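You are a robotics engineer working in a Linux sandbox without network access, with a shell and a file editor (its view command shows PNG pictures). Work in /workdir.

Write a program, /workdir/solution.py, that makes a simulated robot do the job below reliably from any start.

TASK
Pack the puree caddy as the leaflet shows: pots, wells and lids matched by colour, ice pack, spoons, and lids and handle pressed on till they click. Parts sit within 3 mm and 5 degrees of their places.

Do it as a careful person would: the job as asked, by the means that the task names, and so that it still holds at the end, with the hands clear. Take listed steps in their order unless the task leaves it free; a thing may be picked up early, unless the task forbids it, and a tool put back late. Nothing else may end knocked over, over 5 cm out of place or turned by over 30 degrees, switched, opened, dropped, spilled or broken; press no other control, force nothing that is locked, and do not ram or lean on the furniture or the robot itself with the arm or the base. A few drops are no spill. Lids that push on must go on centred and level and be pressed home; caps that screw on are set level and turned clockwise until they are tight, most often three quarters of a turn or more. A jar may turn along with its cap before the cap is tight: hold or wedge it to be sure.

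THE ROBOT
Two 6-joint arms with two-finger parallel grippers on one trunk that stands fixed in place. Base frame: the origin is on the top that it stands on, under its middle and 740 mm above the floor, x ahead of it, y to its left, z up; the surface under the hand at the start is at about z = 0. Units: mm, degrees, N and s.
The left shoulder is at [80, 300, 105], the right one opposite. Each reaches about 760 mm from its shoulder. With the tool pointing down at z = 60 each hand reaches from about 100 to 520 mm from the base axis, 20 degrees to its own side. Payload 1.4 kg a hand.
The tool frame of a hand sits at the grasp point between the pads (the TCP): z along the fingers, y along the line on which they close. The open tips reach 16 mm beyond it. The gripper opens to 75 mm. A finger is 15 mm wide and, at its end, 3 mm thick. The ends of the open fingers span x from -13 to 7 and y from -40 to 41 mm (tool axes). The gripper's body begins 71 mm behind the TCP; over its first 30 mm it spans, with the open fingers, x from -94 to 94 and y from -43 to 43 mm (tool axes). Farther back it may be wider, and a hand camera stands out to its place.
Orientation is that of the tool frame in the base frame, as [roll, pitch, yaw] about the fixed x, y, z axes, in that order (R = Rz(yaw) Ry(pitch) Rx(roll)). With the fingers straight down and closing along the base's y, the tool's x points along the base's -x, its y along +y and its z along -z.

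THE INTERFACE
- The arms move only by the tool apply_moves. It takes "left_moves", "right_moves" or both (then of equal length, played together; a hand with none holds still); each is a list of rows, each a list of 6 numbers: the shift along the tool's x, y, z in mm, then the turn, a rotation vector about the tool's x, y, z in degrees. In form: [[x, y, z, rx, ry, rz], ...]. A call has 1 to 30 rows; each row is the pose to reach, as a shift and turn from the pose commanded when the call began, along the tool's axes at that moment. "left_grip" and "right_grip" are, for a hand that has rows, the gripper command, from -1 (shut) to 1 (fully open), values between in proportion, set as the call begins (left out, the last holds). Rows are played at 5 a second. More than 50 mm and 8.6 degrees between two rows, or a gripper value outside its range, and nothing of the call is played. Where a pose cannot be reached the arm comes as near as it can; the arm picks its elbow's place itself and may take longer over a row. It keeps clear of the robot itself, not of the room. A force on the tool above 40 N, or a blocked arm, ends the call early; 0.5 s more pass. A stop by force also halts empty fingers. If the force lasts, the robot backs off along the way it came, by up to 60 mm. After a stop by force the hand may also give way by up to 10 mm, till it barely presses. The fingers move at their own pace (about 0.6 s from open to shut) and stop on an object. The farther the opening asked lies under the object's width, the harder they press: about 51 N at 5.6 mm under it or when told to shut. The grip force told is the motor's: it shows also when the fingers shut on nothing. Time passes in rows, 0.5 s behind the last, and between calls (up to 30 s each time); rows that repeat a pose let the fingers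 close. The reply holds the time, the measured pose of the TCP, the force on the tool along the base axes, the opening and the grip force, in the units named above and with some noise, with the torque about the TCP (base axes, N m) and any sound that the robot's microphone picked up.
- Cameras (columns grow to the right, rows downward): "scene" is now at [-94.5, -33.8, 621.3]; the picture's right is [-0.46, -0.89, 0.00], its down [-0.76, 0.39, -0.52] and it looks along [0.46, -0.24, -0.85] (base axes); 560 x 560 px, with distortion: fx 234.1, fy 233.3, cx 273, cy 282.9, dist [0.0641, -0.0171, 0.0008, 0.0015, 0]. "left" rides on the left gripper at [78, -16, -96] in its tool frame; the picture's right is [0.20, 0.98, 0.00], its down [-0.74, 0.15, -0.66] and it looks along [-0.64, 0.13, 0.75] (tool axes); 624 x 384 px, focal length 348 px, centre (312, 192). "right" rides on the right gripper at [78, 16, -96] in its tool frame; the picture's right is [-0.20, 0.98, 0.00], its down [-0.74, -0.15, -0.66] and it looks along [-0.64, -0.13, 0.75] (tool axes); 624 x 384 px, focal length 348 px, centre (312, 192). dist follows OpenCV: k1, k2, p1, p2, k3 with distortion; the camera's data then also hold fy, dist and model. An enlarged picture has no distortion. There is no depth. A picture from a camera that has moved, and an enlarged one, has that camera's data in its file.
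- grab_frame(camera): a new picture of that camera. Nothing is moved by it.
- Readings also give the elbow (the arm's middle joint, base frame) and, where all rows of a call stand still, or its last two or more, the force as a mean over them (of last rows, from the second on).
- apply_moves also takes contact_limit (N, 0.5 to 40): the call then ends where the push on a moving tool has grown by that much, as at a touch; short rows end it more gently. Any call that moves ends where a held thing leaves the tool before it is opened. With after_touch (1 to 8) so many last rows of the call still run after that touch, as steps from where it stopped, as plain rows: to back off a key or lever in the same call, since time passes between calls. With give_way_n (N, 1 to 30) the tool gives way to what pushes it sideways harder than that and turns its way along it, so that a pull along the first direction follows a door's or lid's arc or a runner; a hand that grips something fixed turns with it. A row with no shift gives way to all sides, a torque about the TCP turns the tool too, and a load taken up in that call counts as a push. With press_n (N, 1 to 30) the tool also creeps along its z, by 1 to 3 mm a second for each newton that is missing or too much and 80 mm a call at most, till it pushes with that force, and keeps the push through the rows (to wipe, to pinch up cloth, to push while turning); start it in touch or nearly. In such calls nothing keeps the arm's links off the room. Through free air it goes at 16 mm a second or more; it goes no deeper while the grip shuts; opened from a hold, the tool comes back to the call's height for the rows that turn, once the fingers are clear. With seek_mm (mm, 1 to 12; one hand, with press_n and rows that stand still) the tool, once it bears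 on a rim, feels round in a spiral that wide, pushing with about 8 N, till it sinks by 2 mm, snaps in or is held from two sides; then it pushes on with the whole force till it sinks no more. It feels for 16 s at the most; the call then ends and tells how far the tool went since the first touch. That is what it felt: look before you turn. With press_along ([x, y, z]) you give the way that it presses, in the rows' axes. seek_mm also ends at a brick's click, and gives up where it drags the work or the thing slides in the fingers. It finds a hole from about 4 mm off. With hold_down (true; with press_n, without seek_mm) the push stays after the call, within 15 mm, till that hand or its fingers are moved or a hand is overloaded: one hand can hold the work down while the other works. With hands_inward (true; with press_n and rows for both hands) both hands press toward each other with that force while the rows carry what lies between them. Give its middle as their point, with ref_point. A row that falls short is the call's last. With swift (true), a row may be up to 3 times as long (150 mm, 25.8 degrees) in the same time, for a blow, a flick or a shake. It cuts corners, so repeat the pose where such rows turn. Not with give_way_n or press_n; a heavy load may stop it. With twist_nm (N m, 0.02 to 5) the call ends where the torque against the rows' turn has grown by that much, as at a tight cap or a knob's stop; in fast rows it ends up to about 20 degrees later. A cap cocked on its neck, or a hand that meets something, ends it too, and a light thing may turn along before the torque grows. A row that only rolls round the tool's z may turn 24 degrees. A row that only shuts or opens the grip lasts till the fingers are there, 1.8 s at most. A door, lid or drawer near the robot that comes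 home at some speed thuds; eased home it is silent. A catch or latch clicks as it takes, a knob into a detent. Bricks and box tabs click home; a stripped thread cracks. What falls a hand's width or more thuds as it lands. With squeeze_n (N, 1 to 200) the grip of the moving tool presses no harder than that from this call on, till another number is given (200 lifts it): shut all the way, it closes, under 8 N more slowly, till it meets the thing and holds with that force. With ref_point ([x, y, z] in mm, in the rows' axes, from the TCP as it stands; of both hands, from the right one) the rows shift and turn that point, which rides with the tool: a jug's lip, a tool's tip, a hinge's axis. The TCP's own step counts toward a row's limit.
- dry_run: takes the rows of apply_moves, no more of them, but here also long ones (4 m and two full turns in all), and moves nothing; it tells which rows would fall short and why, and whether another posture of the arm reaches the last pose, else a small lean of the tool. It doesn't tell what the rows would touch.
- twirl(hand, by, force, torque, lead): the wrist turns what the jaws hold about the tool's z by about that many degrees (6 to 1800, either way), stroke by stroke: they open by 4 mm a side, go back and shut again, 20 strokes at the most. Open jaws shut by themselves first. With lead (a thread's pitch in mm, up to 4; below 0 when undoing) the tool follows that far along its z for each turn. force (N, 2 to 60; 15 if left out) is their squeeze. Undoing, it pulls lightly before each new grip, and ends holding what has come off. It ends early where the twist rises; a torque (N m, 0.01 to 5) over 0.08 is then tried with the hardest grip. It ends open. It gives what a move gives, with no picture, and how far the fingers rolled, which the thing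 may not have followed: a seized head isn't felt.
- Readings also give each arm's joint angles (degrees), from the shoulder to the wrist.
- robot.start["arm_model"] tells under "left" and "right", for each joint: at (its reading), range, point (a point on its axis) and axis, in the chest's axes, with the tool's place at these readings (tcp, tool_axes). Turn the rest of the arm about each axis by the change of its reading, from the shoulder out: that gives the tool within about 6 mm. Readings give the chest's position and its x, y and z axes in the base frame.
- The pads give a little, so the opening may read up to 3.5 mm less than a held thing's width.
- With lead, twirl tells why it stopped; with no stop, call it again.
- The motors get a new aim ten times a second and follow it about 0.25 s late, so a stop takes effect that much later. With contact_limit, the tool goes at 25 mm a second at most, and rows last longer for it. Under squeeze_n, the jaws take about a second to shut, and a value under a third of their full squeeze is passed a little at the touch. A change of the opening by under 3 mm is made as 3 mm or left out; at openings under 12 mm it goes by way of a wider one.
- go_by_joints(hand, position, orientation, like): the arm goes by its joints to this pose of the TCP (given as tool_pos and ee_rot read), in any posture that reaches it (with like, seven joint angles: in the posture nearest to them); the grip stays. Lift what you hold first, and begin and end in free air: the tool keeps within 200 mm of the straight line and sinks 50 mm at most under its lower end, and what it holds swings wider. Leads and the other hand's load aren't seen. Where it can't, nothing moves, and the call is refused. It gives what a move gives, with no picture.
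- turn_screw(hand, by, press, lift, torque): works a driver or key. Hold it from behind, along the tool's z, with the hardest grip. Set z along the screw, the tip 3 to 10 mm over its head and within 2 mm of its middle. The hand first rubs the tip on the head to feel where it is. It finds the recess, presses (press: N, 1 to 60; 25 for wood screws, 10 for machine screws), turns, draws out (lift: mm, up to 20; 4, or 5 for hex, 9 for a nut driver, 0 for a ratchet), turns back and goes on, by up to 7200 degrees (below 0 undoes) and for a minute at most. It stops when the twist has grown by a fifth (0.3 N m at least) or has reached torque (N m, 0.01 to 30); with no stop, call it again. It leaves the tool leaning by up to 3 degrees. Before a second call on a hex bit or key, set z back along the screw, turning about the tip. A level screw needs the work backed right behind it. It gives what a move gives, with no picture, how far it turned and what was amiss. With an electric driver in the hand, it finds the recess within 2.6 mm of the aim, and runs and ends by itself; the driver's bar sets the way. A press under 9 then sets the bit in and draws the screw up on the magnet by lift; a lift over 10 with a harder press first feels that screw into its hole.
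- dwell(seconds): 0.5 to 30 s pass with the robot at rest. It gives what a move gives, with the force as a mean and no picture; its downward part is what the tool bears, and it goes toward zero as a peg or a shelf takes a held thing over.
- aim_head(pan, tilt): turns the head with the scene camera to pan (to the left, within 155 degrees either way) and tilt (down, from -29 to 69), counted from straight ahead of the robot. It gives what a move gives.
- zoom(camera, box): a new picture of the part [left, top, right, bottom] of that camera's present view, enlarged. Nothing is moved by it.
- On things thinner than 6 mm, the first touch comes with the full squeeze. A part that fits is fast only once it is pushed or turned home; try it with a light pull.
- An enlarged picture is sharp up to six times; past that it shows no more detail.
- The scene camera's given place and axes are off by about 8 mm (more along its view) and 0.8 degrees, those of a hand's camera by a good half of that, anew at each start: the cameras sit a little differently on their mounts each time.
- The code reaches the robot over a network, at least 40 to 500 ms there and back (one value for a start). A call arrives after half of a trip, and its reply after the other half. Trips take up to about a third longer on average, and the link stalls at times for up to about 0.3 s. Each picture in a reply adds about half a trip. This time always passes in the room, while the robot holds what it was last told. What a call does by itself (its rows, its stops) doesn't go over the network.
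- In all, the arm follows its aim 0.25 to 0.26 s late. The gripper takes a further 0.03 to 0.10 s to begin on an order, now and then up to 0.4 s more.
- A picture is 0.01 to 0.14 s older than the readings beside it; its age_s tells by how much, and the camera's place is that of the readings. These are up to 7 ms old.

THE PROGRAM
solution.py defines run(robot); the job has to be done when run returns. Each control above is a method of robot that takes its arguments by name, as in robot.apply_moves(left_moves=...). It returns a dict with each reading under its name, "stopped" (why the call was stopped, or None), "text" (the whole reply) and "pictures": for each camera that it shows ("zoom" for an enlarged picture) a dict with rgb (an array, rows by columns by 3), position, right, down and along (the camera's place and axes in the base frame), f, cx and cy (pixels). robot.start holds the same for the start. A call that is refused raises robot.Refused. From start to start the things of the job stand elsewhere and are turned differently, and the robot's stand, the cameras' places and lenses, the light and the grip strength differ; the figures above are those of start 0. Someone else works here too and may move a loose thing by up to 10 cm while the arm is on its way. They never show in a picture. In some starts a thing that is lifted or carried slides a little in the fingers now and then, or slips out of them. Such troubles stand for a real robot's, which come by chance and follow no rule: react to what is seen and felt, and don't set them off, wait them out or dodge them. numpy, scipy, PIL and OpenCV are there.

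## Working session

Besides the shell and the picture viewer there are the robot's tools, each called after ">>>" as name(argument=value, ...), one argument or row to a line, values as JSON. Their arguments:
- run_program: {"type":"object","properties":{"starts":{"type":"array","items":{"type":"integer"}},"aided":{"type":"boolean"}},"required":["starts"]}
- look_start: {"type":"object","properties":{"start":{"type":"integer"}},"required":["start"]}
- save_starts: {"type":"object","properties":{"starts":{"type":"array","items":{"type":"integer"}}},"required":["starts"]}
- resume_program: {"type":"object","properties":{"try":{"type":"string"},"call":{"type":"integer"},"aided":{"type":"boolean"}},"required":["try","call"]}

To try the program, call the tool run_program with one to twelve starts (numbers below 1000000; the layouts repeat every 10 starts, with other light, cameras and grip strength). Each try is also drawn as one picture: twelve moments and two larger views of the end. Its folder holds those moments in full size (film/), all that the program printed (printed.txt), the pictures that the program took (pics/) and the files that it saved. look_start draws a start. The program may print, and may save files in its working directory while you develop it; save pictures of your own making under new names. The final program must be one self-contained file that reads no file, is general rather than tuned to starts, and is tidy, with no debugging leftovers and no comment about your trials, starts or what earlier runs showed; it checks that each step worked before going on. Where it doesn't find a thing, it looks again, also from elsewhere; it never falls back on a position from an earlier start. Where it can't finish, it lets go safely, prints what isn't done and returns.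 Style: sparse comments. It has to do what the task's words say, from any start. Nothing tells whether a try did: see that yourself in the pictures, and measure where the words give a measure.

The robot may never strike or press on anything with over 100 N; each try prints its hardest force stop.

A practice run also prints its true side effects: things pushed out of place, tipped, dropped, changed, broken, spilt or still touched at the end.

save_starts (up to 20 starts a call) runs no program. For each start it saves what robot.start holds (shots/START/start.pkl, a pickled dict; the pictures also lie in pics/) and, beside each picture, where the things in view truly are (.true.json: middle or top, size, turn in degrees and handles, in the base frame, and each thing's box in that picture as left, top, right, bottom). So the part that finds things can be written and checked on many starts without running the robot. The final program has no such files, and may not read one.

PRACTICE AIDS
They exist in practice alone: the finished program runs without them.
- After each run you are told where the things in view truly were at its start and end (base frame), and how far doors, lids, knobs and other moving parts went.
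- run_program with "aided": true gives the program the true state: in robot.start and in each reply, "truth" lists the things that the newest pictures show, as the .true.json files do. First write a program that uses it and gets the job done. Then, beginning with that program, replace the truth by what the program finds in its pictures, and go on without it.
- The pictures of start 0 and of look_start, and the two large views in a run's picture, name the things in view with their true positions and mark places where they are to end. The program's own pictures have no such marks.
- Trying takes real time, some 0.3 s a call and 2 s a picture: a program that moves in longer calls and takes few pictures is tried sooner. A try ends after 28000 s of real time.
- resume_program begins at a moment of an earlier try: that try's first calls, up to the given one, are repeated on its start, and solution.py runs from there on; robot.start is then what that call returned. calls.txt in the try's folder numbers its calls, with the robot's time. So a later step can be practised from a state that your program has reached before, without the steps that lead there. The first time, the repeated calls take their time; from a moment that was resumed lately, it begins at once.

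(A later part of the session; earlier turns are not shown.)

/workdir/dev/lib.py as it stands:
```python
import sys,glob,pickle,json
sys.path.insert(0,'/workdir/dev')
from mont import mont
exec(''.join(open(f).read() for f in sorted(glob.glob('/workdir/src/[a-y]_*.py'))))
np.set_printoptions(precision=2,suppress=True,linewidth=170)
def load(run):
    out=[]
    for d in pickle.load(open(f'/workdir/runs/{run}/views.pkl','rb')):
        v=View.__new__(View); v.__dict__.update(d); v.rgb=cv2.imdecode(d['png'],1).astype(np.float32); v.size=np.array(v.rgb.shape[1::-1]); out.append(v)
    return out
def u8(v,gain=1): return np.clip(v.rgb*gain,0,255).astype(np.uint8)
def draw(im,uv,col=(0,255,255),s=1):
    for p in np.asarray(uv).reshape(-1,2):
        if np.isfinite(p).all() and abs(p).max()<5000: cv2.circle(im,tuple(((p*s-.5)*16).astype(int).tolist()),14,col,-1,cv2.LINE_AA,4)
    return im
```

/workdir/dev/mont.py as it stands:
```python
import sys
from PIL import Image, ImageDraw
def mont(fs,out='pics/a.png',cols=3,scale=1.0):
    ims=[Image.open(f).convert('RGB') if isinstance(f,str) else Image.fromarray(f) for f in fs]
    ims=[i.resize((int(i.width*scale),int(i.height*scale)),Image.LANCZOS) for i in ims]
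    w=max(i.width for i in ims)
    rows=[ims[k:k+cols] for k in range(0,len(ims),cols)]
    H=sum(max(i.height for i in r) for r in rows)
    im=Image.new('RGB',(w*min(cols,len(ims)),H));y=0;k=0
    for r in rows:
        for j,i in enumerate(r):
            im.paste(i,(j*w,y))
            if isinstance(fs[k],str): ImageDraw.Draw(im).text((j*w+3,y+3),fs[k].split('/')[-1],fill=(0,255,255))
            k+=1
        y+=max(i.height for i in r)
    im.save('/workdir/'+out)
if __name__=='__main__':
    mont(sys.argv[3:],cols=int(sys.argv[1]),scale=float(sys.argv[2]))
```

>>> run_program(
  starts=[0,4],
  aided=true,
)

```text
start 0: the program ran to its end; ended at 127 s after 95 calls; force stops 0; side effects: none; picture: runs/009_start0/film.png
truly, at the start (base frame, mm): puree caddy middle [284.0, -241.0, 15.0], turned -91.0 degrees; carrot puree pot middle [318.0, 69.0, 39.0], turned -112.0 degrees; pea puree pot middle [238.0, -32.0, 39.0], turned -92.0 degrees; plum puree pot middle [323.0, -27.0, 39.0], turned -72.0 degrees; banana puree pot middle [233.0, 64.0, 39.0], turned -52.0 degrees; ice pack middle [420.0, 26.0, 35.0], turned -87.0 degrees; feeding spoon middle [395.0, -440.0, 71.0], turned -90.0 degrees; feeding spoon middle [395.0, -520.0, 71.0], turned -90.0 degrees; orange pot lid middle [240.0, -528.0, 15.0], turned -90.0 degrees; green pot lid middle [325.0, -432.0, 15.0], turned -90.0 degrees; purple pot lid middle [240.0, -432.0, 15.0], turned -90.0 degrees; yellow pot lid middle [325.0, -528.0, 15.0], turned -90.0 degrees; caddy handle middle [437.0, -480.0, 70.0], turned -90.0 degrees; right caddy parts board middle [325.0, -480.0, 17.0], turned -90.0 degrees; small laundry bin middle [305.0, -735.0, 38.0], turned -90.0 degrees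; orange t-shirt middle [317.0, -742.0, 33.0], its own corners (two of the hem, then the upper outer ends) [[262.0, -773.0, 6.0], [273.0, -707.0, 6.0], [298.0, -658.0, 8.0], [345.0, -766.0, 5.0]], the middle of its top edge [317.0, -680.0, 31.0], 21% lying open
truly, at the end (base frame, mm): puree caddy middle [284.0, -241.0, 15.0], turned -91.0 degrees; carrot puree pot middle [318.0, 69.0, 39.0], turned -112.0 degrees; pea puree pot middle [238.0, -32.0, 39.0], turned -92.0 degrees; plum puree pot middle [323.0, -27.0, 39.0], turned -72.0 degrees; banana puree pot middle [233.0, 64.0, 39.0], turned -52.0 degrees; ice pack middle [420.0, 26.0, 35.0], turned -87.0 degrees; feeding spoon middle [395.0, -440.0, 71.0], turned -90.0 degrees; feeding spoon middle [395.0, -520.0, 71.0], turned -90.0 degrees; orange pot lid middle [240.0, -528.0, 15.0], turned -90.0 degrees; green pot lid middle [325.0, -432.0, 15.0], turned -90.0 degrees; purple pot lid middle [240.0, -432.0, 15.0], turned -90.0 degrees; yellow pot lid middle [325.0, -528.0, 15.0], turned -90.0 degrees; caddy handle middle [437.0, -480.0, 70.0], turned -90.0 degrees; puree caddy leaflet middle [586.0, -312.0, 133.0], turned -90.0 degrees; right caddy parts board middle [325.0, -480.0, 17.0], turned -90.0 degrees; left caddy parts board middle [321.0, 21.0, 7.0], turned -87.0 degrees

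start 4: the program ran to its end; ended at 108 s after 92 calls; force stops 0; side effects: none; picture: runs/009_start4/film.png
truly, at the start (base frame, mm): puree caddy middle [262.0, -242.0, 15.0], turned -89.0 degrees; carrot puree pot middle [315.0, 65.0, 39.0], turned -109.0 degrees; pea puree pot middle [240.0, -39.0, 39.0], turned -89.0 degrees; plum puree pot middle [325.0, -31.0, 39.0], turned -69.0 degrees; banana puree pot middle [230.0, 56.0, 39.0], turned -49.0 degrees; ice pack middle [419.0, 27.0, 35.0], turned -84.0 degrees; feeding spoon middle [392.0, -442.0, 71.0], turned -89.0 degrees; feeding spoon middle [393.0, -522.0, 71.0], turned -89.0 degrees; orange pot lid middle [238.0, -532.0, 15.0], turned -89.0 degrees; green pot lid middle [322.0, -435.0, 15.0], turned -89.0 degrees; purple pot lid middle [237.0, -436.0, 15.0], turned -89.0 degrees; yellow pot lid middle [323.0, -531.0, 15.0], turned -89.0 degrees; caddy handle middle [435.0, -481.0, 70.0], turned -89.0 degrees; right caddy parts board middle [323.0, -483.0, 17.0], turned -89.0 degrees; small laundry bin middle [305.0, -735.0, 38.0], turned -90.0 degrees; orange t-shirt middle [317.0, -742.0, 33.0], its own corners (two of the hem, then the upper outer ends) [[262.0, -773.0, 6.0], [273.0, -707.0, 6.0], [298.0, -658.0, 8.0], [345.0, -766.0, 5.0]], the middle of its top edge [317.0, -680.0, 31.0], 21% lying open
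truly, at the end (base frame, mm): puree caddy middle [262.0, -242.0, 15.0], turned -89.0 degrees; carrot puree pot middle [315.0, 65.0, 39.0], turned -109.0 degrees; pea puree pot middle [240.0, -39.0, 39.0], turned -89.0 degrees; plum puree pot middle [325.0, -31.0, 39.0], turned -69.0 degrees; banana puree pot middle [230.0, 56.0, 39.0], turned -49.0 degrees; ice pack middle [419.0, 27.0, 35.0], turned -84.0 degrees; feeding spoon middle [392.0, -442.0, 71.0], turned -89.0 degrees; feeding spoon middle [393.0, -522.0, 71.0], turned -89.0 degrees; orange pot lid middle [238.0, -532.0, 15.0], turned -89.0 degrees; green pot lid middle [322.0, -435.0, 15.0], turned -89.0 degrees; purple pot lid middle [237.0, -436.0, 15.0], turned -89.0 degrees; yellow pot lid middle [323.0, -531.0, 15.0], turned -89.0 degrees; caddy handle middle [435.0, -481.0, 70.0], turned -89.0 degrees; right caddy parts board middle [323.0, -483.0, 17.0], turned -89.0 degrees; puree caddy leaflet middle [579.0, -275.0, 133.0], turned -88.0 degrees; left caddy parts board middle [320.0, 17.0, 7.0], turned -84.0 degrees
```

```bash
cd /workdir; cat runs/009*/notes.txt;  python3 -c "
import sys; sys.path.insert(0,'dev')
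from lib import *
V=load('009_start0'); print([(i,v.tag) for i,v in enumerate(V)])
T={v.tag:v for v in V}
mont([u8(T[k],1.3) for k in ('spoon az','spoon bz','spoon cz','spoon dz','spoon ez','spoon fz','s caddy handle','s feeding spoon') if k in T],cols=3,scale=0.9)
"
```

```text
('orange', 'green', 'purple', 'yellow') [ 279.24 -243.12   30.  ] -91.54 15 [0.27 0.29 0.26 0.08 0.08 0.11] [0.57 0.62 0.47 0.15 0.16 0.23]
[ 3.09  0.07 -0.85 -0.05  0.52  0.28 -0.04 -2.02  0.05  0.06  0.59  0.86  0.28  0.38 -2.42 -0.69  0.07  0.22 -0.06]
[-1.12  2.75 -1.77  0.4  -0.04  0.88]
('orange', 'green', 'purple', 'yellow') [ 261.89 -241.4    30.  ] -89.63 15 [0.23 0.43 0.23 0.08 0.07 0.12] [0.42 0.89 0.49 0.12 0.13 0.26]
[ 2.5  -0.   -0.64 -0.12  0.26 -0.86  0.06  1.45  0.06  0.03  0.63  0.88  0.31  1.17  1.11  6.37  0.32 -0.15  0.01]
[-17.52   1.51  11.28  -0.03   0.06  -0.31]
spoon f margin -0.55
[(0, 's ice pack'), (1, 's pea puree pot'), (2, 's banana puree pot'), (3, 's carrot puree pot'), (4, 's left'), (5, 'pea puree pot'), (6, 'pea puree potz'), (7, 'banana puree pot'), (8, 'banana puree potz'), (9, 'carrot puree pot'), (10, 'carrot puree potz'), (11, 'plum puree pot'), (12, 'plum puree potz'), (13, 'ice a'), (14, 'ice az'), (15, 'ice b'), (16, 'ice bz'), (17, 's right caddy parts board'), (18, 's caddy handle'), (19, 's feeding spoon'), (20, 's right'), (21, 'purple pot lid'), (22, 'purple pot lidz'), (23, 'orange pot lid'), (24, 'orange pot lidz'), (25, 'yellow pot lid'), (26, 'yellow pot lidz'), (27, 'green pot lid'), (28, 'green pot lidz'), (29, 'spoon a'), (30, 'spoon az'), (31, 'spoon b'), (32, 'spoon bz'), (33, 'spoon c'), (34, 'spoon cz'), (35, 'spoon d'), (36, 'spoon dz'), (37, 'spoon e'), (38, 'spoon ez'), (39, 'spoon f'), (40, 'spoon fz')]
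```

View /workdir/pics/a.png

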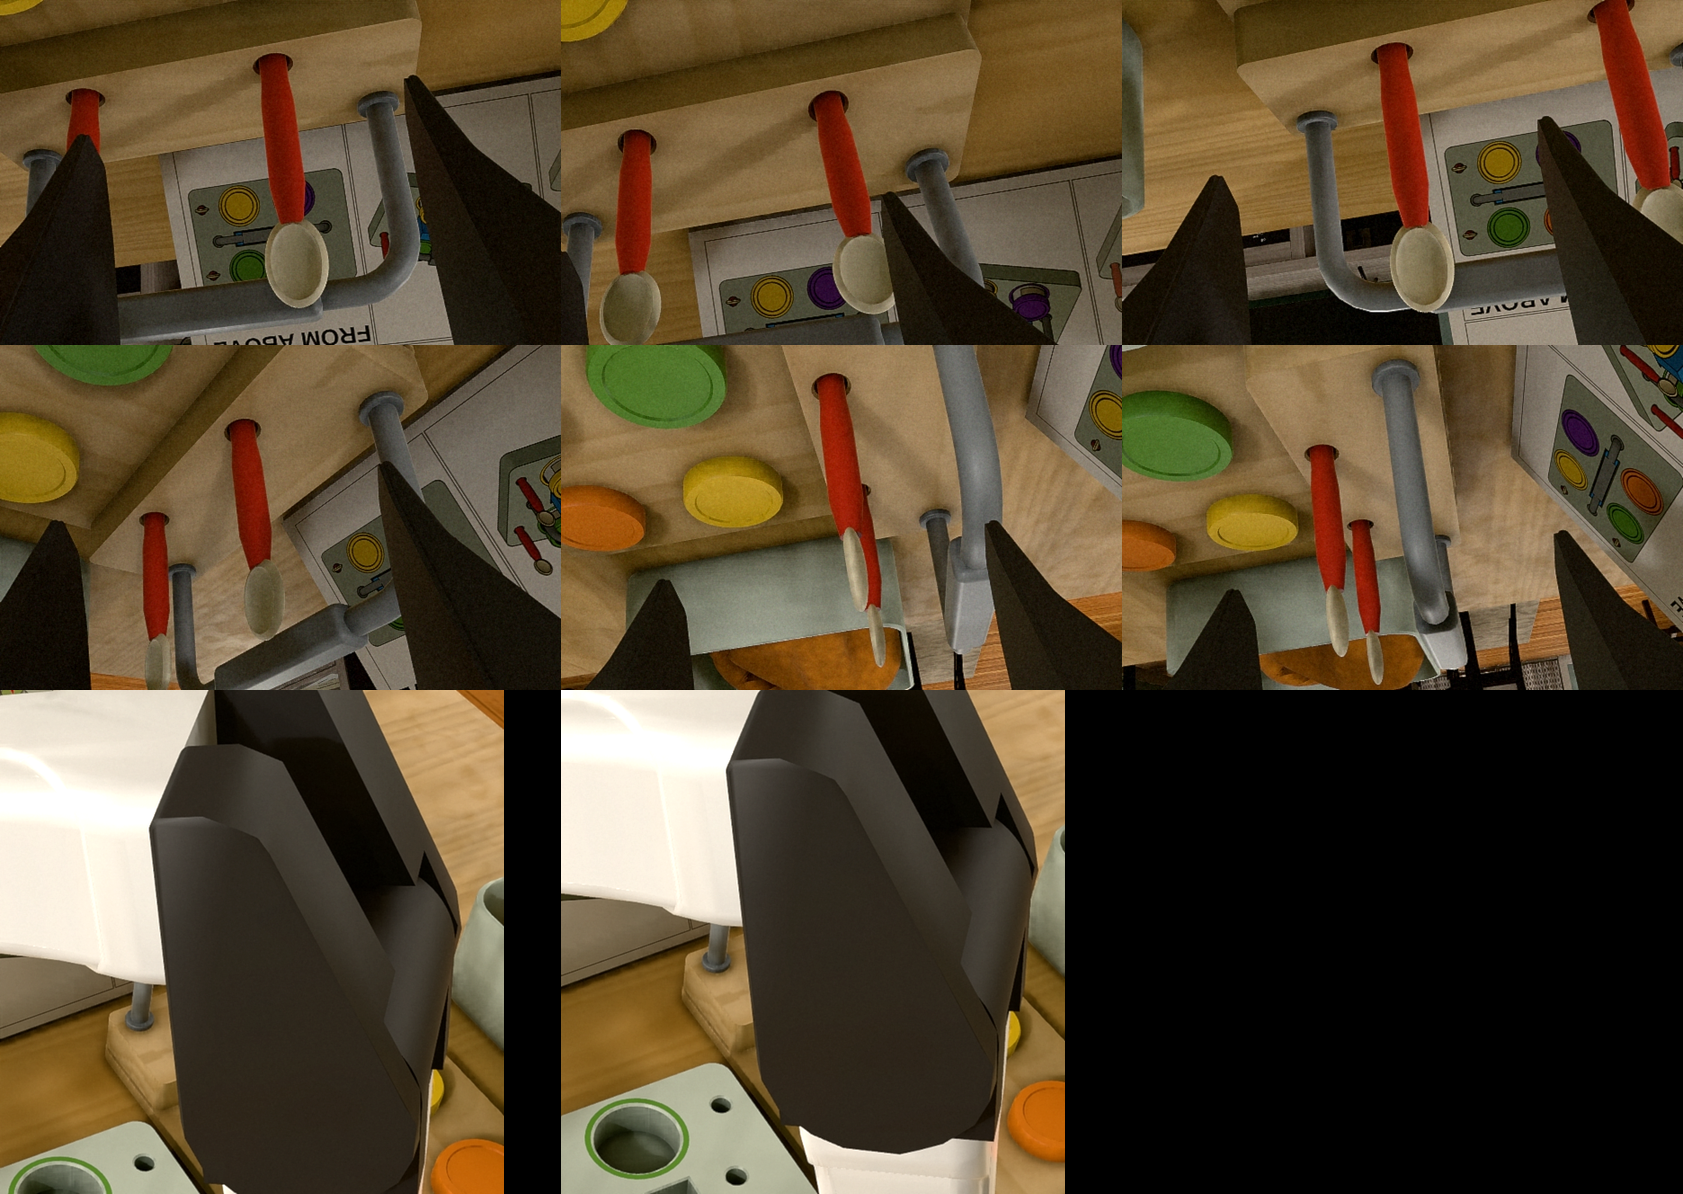

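```bash
cd /workdir && ls && cat src/a_geometry.py src/b_arm.py
```

```text
__pycache__
dev
pics
runs
shots
solution.py
src
start0
"""Packs the puree caddy with the right arm: pots, lids, ice pack, spoons, handle.

The arm and both cameras are first calibrated on the caddy's coloured rings. Each part is then
measured by fitting its outline to pictures: where it stands, in the fingers, and in its place.
Lengths are in mm and angles in degrees; poses are 4x4 matrices in a frame level with the table.
"""
import itertools

import cv2
import numpy as np
from numpy.linalg import inv, norm
from scipy.ndimage import gaussian_filter1d
from scipy.optimize import least_squares
from scipy.spatial import ConvexHull
from scipy.spatial.transform import Rotation

UP = np.array([0.0, 0.0, 1.0])
FINGERS_DOWN = np.diag([-1.0, 1.0, -1.0])


class Trouble(Exception):
    """A step did not work."""


# ---------------------------------------------------------------- geometry

def rot(vector):
    return cv2.Rodrigues(np.radians(np.asarray(vector, float)))[0]


def rotvec(R):
    return Rotation.from_matrix(R).as_rotvec(degrees=True)


def pose(p=(0, 0, 0), R=np.eye(3)):
    T = np.eye(4)
    T[:3, :3], T[:3, 3] = R, p
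    return T


def upright(p, yaw=0.0):
    return pose(p, rot(UP * yaw))


def apply(T, points):
    return np.asarray(points, float) @ T[:3, :3].T + T[:3, 3]


def nudge(T, x):
    """T shifted by x[:3] and turned about its own origin by x[3:], both in the outer axes."""
    return pose(T[:3, 3] + x[:3], rot(x[3:]) @ T[:3, :3])


def gap(A, B):
    """The nudge that takes A to B."""
    return np.r_[B[:3, 3] - A[:3, 3], rotvec(B[:3, :3] @ A[:3, :3].T)]


def raised(T, height):
    return pose(UP * height) @ T


def yaw_of(T):
    return np.degrees(np.arctan2(T[1, 0], T[0, 0]))


def tilt_of(T):
    return np.degrees(np.arccos(np.clip(T[2, 2], -1, 1)))


def wrap(angle, period=360.0):
    return (angle + period / 2) % period - period / 2


def hand_pose(p, yaw, lean=0.0):
    """Fingers down, the camera looking along yaw, the tips leaning that way too."""
    return from_hand_angles(np.r_[p, 0, -lean, yaw])


def hand_angles(T):
    """A hand pose as position, swing and yaw; straight lines in these never pass the wrist's stop."""
    R = T[:3, :3] @ FINGERS_DOWN
    x, y, z, w = Rotation.from_matrix(R).as_quat()
    yaw = wrap(2 * np.degrees(np.arctan2(z, w)))
    return np.r_[T[:3, 3], rotvec(rot(-UP * yaw) @ R)[:2], yaw]


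def from_hand_angles(x):
    return pose(x[:3], rot(UP * x[5]) @ rot([x[3], x[4], 0]) @ FINGERS_DOWN)


def circle(radius, z=0.0, count=48):
    a = np.linspace(0, 2 * np.pi, count, endpoint=False)
    return np.c_[radius * np.cos(a), radius * np.sin(a), np.full(count, z)]


def turned(*profile, count=48):
    """Vertices of a body of revolution, from (radius, z) pairs."""
    return np.vstack([circle(r, z, count) for r, z in profile])


def block(x, y, z, rounding=0.0):
    """Vertices of a box over three (low, high) ranges."""
    corners = np.array(list(itertools.product(*[(a + rounding, b - rounding) for a, b in (x, y, z)])), float)
    if not rounding:
        return corners
    ball = turned(*[(np.cos(a), np.sin(a)) for a in np.radians(np.arange(-90, 91, 30))], count=12)
    return (corners[:, None] + rounding * ball).reshape(-1, 3)


class Solid:
    """A convex body."""

    def __init__(self, vertices):
        hull = ConvexHull(vertices)
        self.vertices = vertices[hull.vertices]
        self.faces = np.unique(hull.equations.round(4), axis=0)
        self.edges = np.unique(np.sort([s[[i, i - 1]] for s in hull.simplices for i in range(3)]), axis=0)
        self.edges = vertices[self.edges]

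    def distance(self, points):
        return (points @ self.faces[:, :3].T + self.faces[:, 3]).max(1)

    def hides(self, points, eye, grow=0.0):
        """Which of the points the body hides from the eye."""
        start = points @ self.faces[:, :3].T + self.faces[:, 3] - grow
        rate = (eye - points) @ self.faces[:, :3].T
        cross = -start / np.where(abs(rate) < 1e-9, 1e-9, rate)
        enter = np.where(rate <= -1e-9, cross, 0).max(1).clip(0)
        leave = np.where(rate > -1e-9, cross, 1).min(1)
        return enter < leave

    def skin(self, spacing):
        """Points along its edges."""
        points = [np.linspace(a, b, int(norm(b - a) / spacing) + 2) for a, b in self.edges]
        points = np.vstack(points)
        return points[np.unique((points / spacing * 1.5).round(), axis=0, return_index=True)[1]]


# ---------------------------------------------------------------- the arm

class Kinematics:
    """The right arm's joints, and how far the true hand lies from where it is read."""

    # Base height and tilt, offsets of joints 2-6, their sag per N m, the camera's mount.
    PRIOR = np.array([0, 0.2, -1.1] + [0] * 5 + [0.06, 0.03, 0.5, 0.7, 0.3] + [0] * 6, float)
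    SPREAD = np.array([8, 0.5, 0.6, 1, 1, 2, 2, 2.5] + [0.05, 0.08, 0.25, 0.3, 0.3] + [4] * 3 + [0.6] * 3)
    WEIGHTS = 9.81e-3 * np.array([1.3, 1.0, 0.4, 0.4, 0.7])

    def __init__(self, start):
        model = start["arm_model"]["right"]
        chest = pose(start["chest position"], np.array(start["chest axes"]).T)
        self.used = [i for i, axis in enumerate(model["axis"]) if any(axis)]
        axes = np.array(model["axis"])[self.used] @ chest[:3, :3].T
        self.axes = axes / norm(axes, axis=1, keepdims=True)
        self.points = apply(chest, np.array(model["point"])[self.used])
        self.at = np.array(model["at"])[self.used]
        self.low, self.high = np.array(model["range"])[self.used].T
        self.home = chest @ pose(model["tcp"], Rotation.from_matrix(np.array(model["tool_axes"]).T).as_matrix())
        self.base = self.points[0]
        self.values = self.PRIOR.copy()

    def chain(self, q):
        T, axes, points = np.eye(4), [], []
        for axis, point, angle in zip(self.axes, self.points, q - self.at):
            axes.append(T[:3, :3] @ axis)
            points.append(apply(T, point))
            R = rot(axis * angle)
            T = T @ pose(point - R @ point, R)
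        return T @ self.home, np.array(axes), np.array(points)

    def jacobian(self, q):
        T, axes, points = self.chain(q)
        return T, np.vstack([np.radians(np.cross(axes, T[:3, 3] - points)).T, axes.T])

    def error(self, q, values=None):
        """The transform from a read pose to the true one."""
        v = self.values if values is None else values
        T, axes, p = self.chain(q)
        masses = np.array([(p[1] + p[2]) / 2, (p[2] + p[3]) / 2, p[4], p[5], apply(T, [0, 0, -90])])
        torque = np.array([np.cross(self.WEIGHTS[i:] @ (masses[i:] - p[i + 1]), -UP) @ axes[i + 1] for i in range(5)])
        bent = self.chain(q + np.r_[0, v[3:8] + v[8:13] * torque])[0]
        pivot = pose(self.base + [220, 60, 0])
        return pivot @ pose(UP * v[0], rot([v[1], v[2], 0])) @ inv(pivot) @ bent @ inv(T)

    def mount(self, values=None):
        v = self.values if values is None else values
        return pose(v[13:16], rot(v[16:19]))

    def solve(self, T):
        """Joint readings that put the true hand at T, or None; joint limits are not applied."""
        towards = np.degrees(np.arctan2(*(T[:3, 3] - self.base)[1::-1]))
        q = np.array([towards, 10, 100, 65, 90, wrap(towards - yaw_of(T) - 180)])
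        target = T
        for i in range(30):
            now, J = self.jacobian(q)
            miss = gap(now, target)
            if norm(miss) < 0.02:
                if target is not T:
                    return q
                target = inv(self.error(q)) @ T
                continue
            step = np.linalg.solve(J.T @ J + 1e-3 * np.eye(6), J.T @ miss)
            q = q + step * min(1, 25 / abs(step).max())
        return None

    def margin(self, T):
        """Degrees left to the nearest joint limit with the hand at T."""
        q = self.solve(T)
        if q is None:
            return -90.0
        return min((q - self.low).min(), (self.high - q).min(), q[2] - 28)


class Arm:
    """Moves the right hand to true poses."""

    def __init__(self, robot):
        self.robot = robot
        self.kin = Kinematics(robot.start)
        self.take(robot.start)
        self.command = self.read

    def take(self, reply):
        self.reply = reply
        R = Rotation.from_euler("xyz", reply["right_ee_rot"], degrees=True).as_matrix()
        self.read = pose(reply["right_tool_pos"], R)
        self.q = np.array(reply["right_joint angles"])[self.kin.used]
        self.width = reply["right_width"]
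        self.force = np.array(reply.get("right_mean force", reply["right_wrist_force"]))

    @property
    def pose(self):
        return self.kin.error(self.q) @ self.read

    def as_read(self, T):
        q = self.kin.solve(T)
        return inv(self.kin.error(self.q if q is None else q)) @ T

    def play(self, commands, width=None, **options):
        """Plays commanded poses; returns why it stopped early, or None."""
        if width is not None:
            options["right_grip"] = float(np.clip(width / 37.5 - 1, -1, 1))
        for i in range(0, len(commands), 30):
            steps = [inv(self.command) @ C for C in commands[i:i + 30]]
            rows = [[float(x) for x in np.r_[S[:3, 3], rotvec(S[:3, :3])]] for S in steps]
            self.take(self.robot.apply_moves(right_moves=rows, **options))
            if self.reply["stopped"]:
                self.command = self.read
                return self.reply["stopped"]
            self.command = commands[i:i + 30][-1]
        return None

    def move(self, *targets, speed=150, **options):
        """Straight lines through the targets, easing in and out."""
        knots = np.array([hand_angles(T) for T in [self.command] + [self.as_read(T) for T in targets]])
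        legs = np.diff(knots, axis=0)
        rows = np.maximum(norm(legs[:, :3], axis=1) / (speed / 5), norm(legs[:, 3:], axis=1) / 6.5) + 1e-3
        ends = np.r_[0, np.cumsum(rows)]
        pace = np.ones(int(np.ceil(ends[-1])) + (ends[-1] > 0.5))
        pace[[0, -1]] = 0.5
        commands = [from_hand_angles([np.interp(s, ends, column) for column in knots.T])
                    for s in np.cumsum(pace) / pace.sum() * ends[-1]]
        return self.play(commands + commands[-1:], **options)

    def settle(self, T, tolerance=0.6, point=(0, 0, 0), tries=10):
        """Works the trailing joints onto T, judged at a point that rides with the hand."""
        ride = pose(point)
        for _ in range(tries):
            miss = gap(self.pose @ ride, T @ ride)
            if norm(miss[:3] * [1, 1, 0.6]) < tolerance and norm(miss[3:]) < tolerance + 0.3:
                return True
            miss[:3] *= 0.75 * min(1, 6 / norm(miss[:3]))
            miss[3:] *= 0.5 * min(1, 4 / norm(miss[3:]))
            self.play([nudge(self.command @ ride, miss) @ inv(ride)] * 2)
        return False

    def grip(self, width, **options):
        self.play([self.command] * 5, width=width, **options)
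```

```bash
cd /workdir && cat src/c_vision.py src/d_caddy.py src/e_job.py dev/hooks.py dev/lib.py dev/exp3.py dev/build.sh
```

```text
# ---------------------------------------------------------------- pictures

class View:
    """A picture and the pose of its camera."""

    def __init__(self, picture, fix=np.eye(4), mount=np.eye(4)):
        self.rgb = picture["rgb"].astype(np.float32)
        axes = np.array([picture["right"], picture["down"], picture["along"]]).T
        self.given = pose(picture["position"], Rotation.from_matrix(axes).as_matrix())
        self.T = fix @ self.given @ mount
        self.f, self.centre = picture["f"], np.array([picture["cx"], picture["cy"]])
        self.size = np.array(self.rgb.shape[1::-1])

    def project(self, points, T=None):
        T = self.T if T is None else T
        c = (np.asarray(points) - T[:3, 3]) @ T[:3, :3]
        return self.f * c[..., :2] / np.maximum(c[..., 2:], 1.0) + self.centre

    def on_plane(self, pixel, z):
        ray = self.T[:3, :3] @ np.r_[(pixel - self.centre) / self.f, 1]
        return self.T[:3, 3] + ray * (z - self.T[2, 3]) / min(ray[2], -1e-3)

    def sample(self, pixels):
        """Colours at a grid of pixels; NaN outside the picture."""
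        uv = (pixels - 0.5).astype(np.float32)
        return cv2.remap(self.rgb, uv[..., 0], uv[..., 1], cv2.INTER_LINEAR, borderValue=(np.nan,) * 3)

    def colours(self, points, T=None):
        return self.sample(self.project(points, T))


# ---------------------------------------------------------------- the caddy

DECK = 30.0
WELLS = np.array([[-42, 50, 0], [42, 50, 0], [-42, -50, 0], [42, -50, 0]], float)
RING = 29.5
HUES = {"orange": (1, -0.3, -0.7), "green": (-0.3, 1, -0.7), "purple": (0.3, -1, 0.7), "yellow": (0.6, 0.4, -1)}
BARE = np.array([[[x, y, 0] for x in (-104, -92, -80, 0, 80) for y in (-72, -60, -32, -22, 22, 32, 60, 72)]], float)


def match_caddy(view, near, reach, turn):
    """Coarse pose of the caddy's deck within reach and turn of a guess, and how well it matches."""
    step = 2.0

    def grid(half):
        x, y = np.meshgrid(np.arange(-half[0], half[0] + 1, step), np.arange(-half[1], half[1] + 1, step))
        return np.dstack([x, y, 0 * x])

    g = grid((128, 94))
    template = (abs(g[..., 0]) < 118) & (abs(g[..., 1]) < 85) & ~((abs(g[..., 0]) < 56) & (abs(g[..., 1]) < 11))
    for well in WELLS:
        template &= norm(g - well, axis=2) > RING
    template = cv2.GaussianBlur(template.astype(np.float32), (0, 0), 1)
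    area = grid((128 + reach, 94 + reach))
    best = (-1, near)
    for angle in np.arange(-turn, turn + 1, 2.0):
        T = nudge(near, np.r_[0, 0, 0, 0, 0, angle])
        c = view.colours(apply(T, area))
        seen = ~np.isnan(c[..., 0])
        if seen.sum() < 2000:
            continue
        pale = np.minimum(c[..., 0], c[..., 2]) - 0.3 * abs(c[..., 0] - c[..., 1])
        pale = np.where(seen, pale, pale[seen].mean()).astype(np.float32)
        _, score, _, (i, j) = cv2.minMaxLoc(cv2.matchTemplate(pale, template, cv2.TM_CCOEFF_NORMED))
        if score > best[0]:
            best = (score, T @ pose([i * step - reach, j * step - reach, 0]))
    return best


def deck_colour(view, caddy):
    c = view.colours(apply(caddy, BARE))[0]
    c = c[~np.isnan(c[:, 0])]
    if len(c) < 6:
        raise Trouble("the caddy is out of view")
    return np.median(c[c[:, 2] >= np.percentile(c[:, 2], 60)], axis=0)


def ring_colours(view, caddy):
    """The colour of each well's ring."""
    white = deck_colour(view, caddy)
    scores = []
    for well in WELLS:
        c = view.colours(apply(caddy, well + np.array([circle(r) for r in np.arange(24, 35, 0.5)]))) / white
        chroma = np.nan_to_num(c - c.mean(2, keepdims=True))
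        tint = np.median(chroma[norm(chroma, axis=2).argmax(0), np.arange(48)], axis=0)
        scores.append({name: tint @ hue / norm(hue) / (norm(tint) + 1e-6) for name, hue in HUES.items()})
    return max(itertools.permutations(HUES), key=lambda names: sum(s[n] for s, n in zip(scores, names)))


def ring_points(view, caddy, colours, reach):
    """Model points on the rings, the pixels where they show, and the rings' normals there."""
    white = deck_colour(view, caddy)
    out = circle(1.0)
    radii = RING + np.arange(-reach - 3, reach + 3.01, 0.25)
    window = np.arange(25)
    points, pixels, normals = [], [], []
    for well, colour in zip(WELLS, colours):
        tint = view.colours(apply(caddy, well + out[:, None] * radii[:, None])) / white @ HUES[colour]
        tint = gaussian_filter1d(tint, 2, axis=1)
        ridge = tint[:, 12:-12] - np.maximum(tint[:, :-24], tint[:, 24:])
        for i in np.flatnonzero(ridge.max(1) > 0.12):
            j = ridge[i].argmax()
            weight = np.clip(tint[i, j + window] - tint[i, j + 12] + 0.6 * ridge[i, j], 0, None)
            at = well + out[i] * (weight @ radii[j + window] / weight.sum())
            a, b = view.project(apply(caddy, [at, at + 0.1 * np.cross(UP, out[i])]))
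            points.append(well + out[i] * RING)
            pixels.append(a)
            normals.append(np.array([b[1] - a[1], a[0] - b[0]]) / norm(b - a))
    return np.array(points), np.array(pixels), np.array(normals)


def fit_rings(view, caddy, colours, free=range(6), least=70):
    """The caddy's pose that puts its rings where the view shows them, or None."""
    basis = np.eye(6)[list(free)]
    for reach in (6, 4, 2.5, 2):
        points, pixels, normals = ring_points(view, caddy, colours, reach)
        if len(points) < least:
            return None
        fit = least_squares(lambda x: ((view.project(apply(nudge(caddy, x @ basis), points)) - pixels) * normals).sum(1),
                            np.zeros(len(basis)), loss="cauchy", f_scale=reach / 6)
        caddy = nudge(caddy, fit.x @ basis)
    scale = view.f / norm(caddy[:3, 3] - view.T[:3, 3])
    return caddy if (abs(fit.fun) < 0.5 * max(scale, 1)).sum() >= least else None


# ---------------------------------------------------------------- the job

class Job:
    def __init__(self, robot):
        self.robot = robot
        self.arm = Arm(robot)
        self.kin = self.arm.kin
        self.scene = robot.start["pictures"]["scene"]
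        self.scene_fix = np.eye(4)
        self.caddy = None

    # -- looking

    def hand_view(self, box=None):
        if box is None:
            picture = self.robot.grab_frame(camera="right")["pictures"]["right"]
        else:
            picture = self.robot.zoom(camera="right", box=box)["pictures"]["zoom"]
        return View(picture, self.kin.error(self.arm.q), self.kin.mount())

    def scene_view(self, centre, radius):
        """An enlarged picture of what lies within radius of a point."""
        wide = View(self.scene, self.scene_fix)
        half = np.clip(wide.f * radius / norm(centre - wide.T[:3, 3]), 47, 270)
        middle = np.clip(wide.project(centre), half, wide.size - half)
        box = [int(v) for v in np.r_[middle - half, middle + half]]
        return View(self.robot.zoom(camera="scene", box=box)["pictures"]["zoom"], self.scene_fix)

    # -- calibration

    def calibrate(self):
        arm, kin = self.arm, self.kin
        ahead = upright([290, -240, DECK], -90)
        score, caddy = match_caddy(self.scene_view(ahead[:3, 3], 400), ahead, 220, 40)
        scene = self.scene_view(caddy[:3, 3], 150)
        score, caddy = match_caddy(scene, caddy, 16, 4)
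        self.colours = ring_colours(scene, caddy)
        in_scene = fit_rings(scene, caddy, self.colours)
        if in_scene is None:
            raise Trouble("the caddy was not found")
        records = []
        # Hand's place from the caddy's middle, height, yaw and lean.
        tour = [(-80, -130, 130, 50, 0), (-60, -80, 80, 45, -8), (-10, -110, 100, 90, 18), (10, -60, 110, 90, 0),
                (45, -30, 85, 95, -10), (0, -30, 100, 60, 15), (-50, -20, 70, 25, 0), (-80, 0, 145, 0, 0),
                (-60, 0, 70, 0, -12), (-70, 0, 90, 0, 22), (-30, 40, 85, -40, 0), (45, 40, 90, -85, -10),
                (0, 50, 100, -90, 22), (40, 140, 125, -65, 0), (10, 90, 135, -70, 20), (-40, 110, 120, -45, 15)]
        middle = caddy[:3, 3] * [1, 1, 0]
        for x, y, z, yaw, lean in tour:
            T = hand_pose(middle + [x, y, z], yaw, lean)
            if kin.margin(T) < 0:
                continue
            arm.move(T)
            view = self.hand_view()
            seen = fit_rings(view, match_caddy(view, caddy, 30, 6)[1], self.colours)
            if seen is not None:
                records.append((arm.q, view.given, inv(view.T) @ seen))
                if len(records) in (1, 3, 6, 9):
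                    caddy, _ = self.fit_arm(records, caddy)
        self.caddy, misses = self.fit_arm(records, caddy)
        self.scene_fix = self.caddy @ inv(in_scene)
        self.misses, self.records = misses, records

    def fit_arm(self, records, caddy):
        """Fits the arm's errors and the caddy's place to the caddy's poses as the hand camera saw them."""
        kin = self.kin
        noise = np.array([0.35, 0.35, 0.35, 0.12, 0.12, 0.12])

        def misses(x):
            T = upright([x[0], x[1], DECK], x[2])
            return np.array([gap(T, kin.error(q, x[3:]) @ given @ kin.mount(x[3:]) @ seen) for q, given, seen in records])

        start = np.r_[caddy[:2, 3], yaw_of(caddy), kin.values]
        x = least_squares(lambda x: np.r_[(misses(x) / noise).ravel(), (x[3:] - kin.PRIOR) / kin.SPREAD,
                                          (x[:3] - start[:3]) / [8, 8, 1.5]], start, method="lm", max_nfev=150).x
        kin.values = x[3:]
        return upright([x[0], x[1], DECK], x[2]), misses(x)


import pickle as _pk, traceback as _tb
_OUT=[]
_VIEWS=[]
def note(*a):
    _OUT.append(' '.join(np.array2string(x,precision=2,suppress_small=True,max_line_width=200) if isinstance(x,np.ndarray) else ('%.2f'%x if isinstance(x,float) else str(x)) for x in a))
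def keep(view,tag,**kw):
    _VIEWS.append(dict(png=cv2.imencode('.png',view.rgb.astype(np.uint8),[16,1])[1],T=view.T,given=view.given,f=view.f,centre=view.centre,tag=tag,**kw))
def dump():
    open('notes.txt','w').write('\n'.join(_OUT)+'\n'); _pk.dump(_VIEWS,open('views.pkl','wb'))
def truth(robot,name):
    return [t for t in robot.start['truth'] if name in t['name']]
_play=Arm.play
def _logged(self,commands,width=None,**o):
    r=_play(self,commands,width,**o)
    if r: note('   STOP',r,'t',self.reply['time_s'],self.pose[:3,3],self.force)
    extra=[l for l in self.reply['text'].split('\n') if not l.startswith(('time_s','left_','right_tool','right_ee','right_wr','right_mean','right_tor','right_wid','right_gra','right_joint','right_elb','right joints','chest','head','truth'))]
    if extra: note('   TEXT t',self.reply['time_s'],extra)
    return r
Arm.play=_logged
def truths(robot,j,reply=None):
    tr=(reply or robot.start)['truth']
    return {t['name']+('2' if i and tr[i-1]['name']==t['name'] else ''):t for i,t in enumerate(tr)}
import sys,glob,pickle,json
sys.path.insert(0,'/workdir/dev')
from mont import mont
exec(''.join(open(f).read() for f in sorted(glob.glob('/workdir/src/[a-y]_*.py'))))
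np.set_printoptions(precision=2,suppress=True,linewidth=170)
def load(run):
    out=[]
    for d in pickle.load(open(f'/workdir/runs/{run}/views.pkl','rb')):
        v=View.__new__(View); v.__dict__.update(d); v.rgb=cv2.imdecode(d['png'],1).astype(np.float32); v.size=np.array(v.rgb.shape[1::-1]); out.append(v)
    return out
def u8(v,gain=1): return np.clip(v.rgb*gain,0,255).astype(np.uint8)
def draw(im,uv,col=(0,255,255),s=1):
    for p in np.asarray(uv).reshape(-1,2):
        if np.isfinite(p).all() and abs(p).max()<5000: cv2.circle(im,tuple(((p*s-.5)*16).astype(int).tolist()),14,col,-1,cv2.LINE_AA,4)
    return im
def run(robot):
    try:
        j=Job(robot); j.calibrate(); arm=j.arm
        note(j.colours,j.caddy[:3,3],yaw_of(j.caddy),len(j.misses),j.misses.std(0),abs(j.misses).max(0)); note(j.kin.values); note(gap(np.eye(4),j.scene_fix))
        tr=truths(robot,j)
        tc=tr['puree caddy']; W=j.caddy@inv(upright(tc['centre'][:2]+[30],tc['yaw']))
        at=lambda n: apply(W,tr[n]['centre'])
        hw=deck_colour(j.hand_view(),j.caddy)
        arm.move(hand_pose([230,-380,130],30,0))
        sw=deck_colour(j.scene_view(j.caddy[:3,3],150),j.caddy)
        def shots(tag,T,zoom=None,half=np.array([130,80])):
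            m=j.kin.margin(T)
            if m<0: note(tag,'margin',m); return
            arm.move(T); v=j.hand_view(); keep(v,tag,hand=arm.pose,W=W,tr=tr,width=arm.width,white=hw)
            if zoom is not None:
                c=np.clip(v.project(zoom),half,v.size-half); keep(j.hand_view([int(x) for x in np.r_[c-half,c+half]]),tag+'z',hand=arm.pose,W=W,tr=tr,width=arm.width,white=hw)
        for n,r in (('ice pack',90),('pea puree pot',90),('banana puree pot',90),('carrot puree pot',90)): keep(j.scene_view(at(n),r),'s '+n,W=W,tr=tr,white=sw)
        keep(j.scene_view(np.array([320,0,40.]),260),'s left',W=W,tr=tr,white=sw)
        for n in ('pea puree pot','banana puree pot','carrot puree pot','plum puree pot'):
            p=at(n); az=np.degrees(np.arctan2(p[1]+300,p[0]-60)); d=np.array([np.cos(np.radians(az)),np.sin(np.radians(az)),0])
            shots(n,hand_pose([p[0],p[1],100]-25*d,az,12),p+[0,0,10])
        p=at('ice pack')
        shots('ice a',hand_pose([p[0]-70,p[1]-20,115],20,20),p)
        shots('ice b',hand_pose([p[0]-10,p[1]-60,100],85,28),p)
        arm.move(hand_pose([300,-50,130],45,15))
        for n,r in (('right caddy parts board',130),('caddy handle',100),('feeding spoon',90)): keep(j.scene_view(at(n),r),'s '+n,W=W,tr=tr,white=sw)
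        keep(j.scene_view(np.array([320,-480,40.]),260),'s right',W=W,tr=tr,white=sw)
        arm.move(hand_pose([280,-150,140],0,10),hand_pose([240,-380,120],-60,0))
        for n in ('purple pot lid','orange pot lid','yellow pot lid','green pot lid'):
            p=at(n)
            shots(n,hand_pose([p[0]-8,p[1]+10,85],-95,10),p)
        p=at('feeding spoon')
        arm.move(hand_pose([p[0]-110,p[1],130],-40,10))
        shots('spoon a',hand_pose([p[0]-75,p[1],115],0,25),p+[0,0,10],np.array([170,105]))
        shots('spoon b',hand_pose([p[0]-55,p[1]-40,150],0,15),p,np.array([170,105]))
        shots('spoon c',hand_pose([p[0]-70,p[1]-80,115],0,35),p+[0,-80,10],np.array([170,105]))
        shots('spoon d',hand_pose([p[0]-60,p[1]+60,140],-45,20),p+[20,0,0],np.array([170,105]))
        shots('spoon e',hand_pose([p[0],p[1]+70,155],-90,30),p+[0,0,20],np.array([170,105]))
        shots('spoon f',hand_pose([p[0]+40,p[1]+110,150],-90,35),p+[40,40,20],np.array([170,105]))
    except Exception: note(_tb.format_exc())
    dump()
#!/bin/bash
cd /workdir; cat src/[a-y]_*.py dev/hooks.py "$@" > solution.py; python3 -m py_compile solution.py
```

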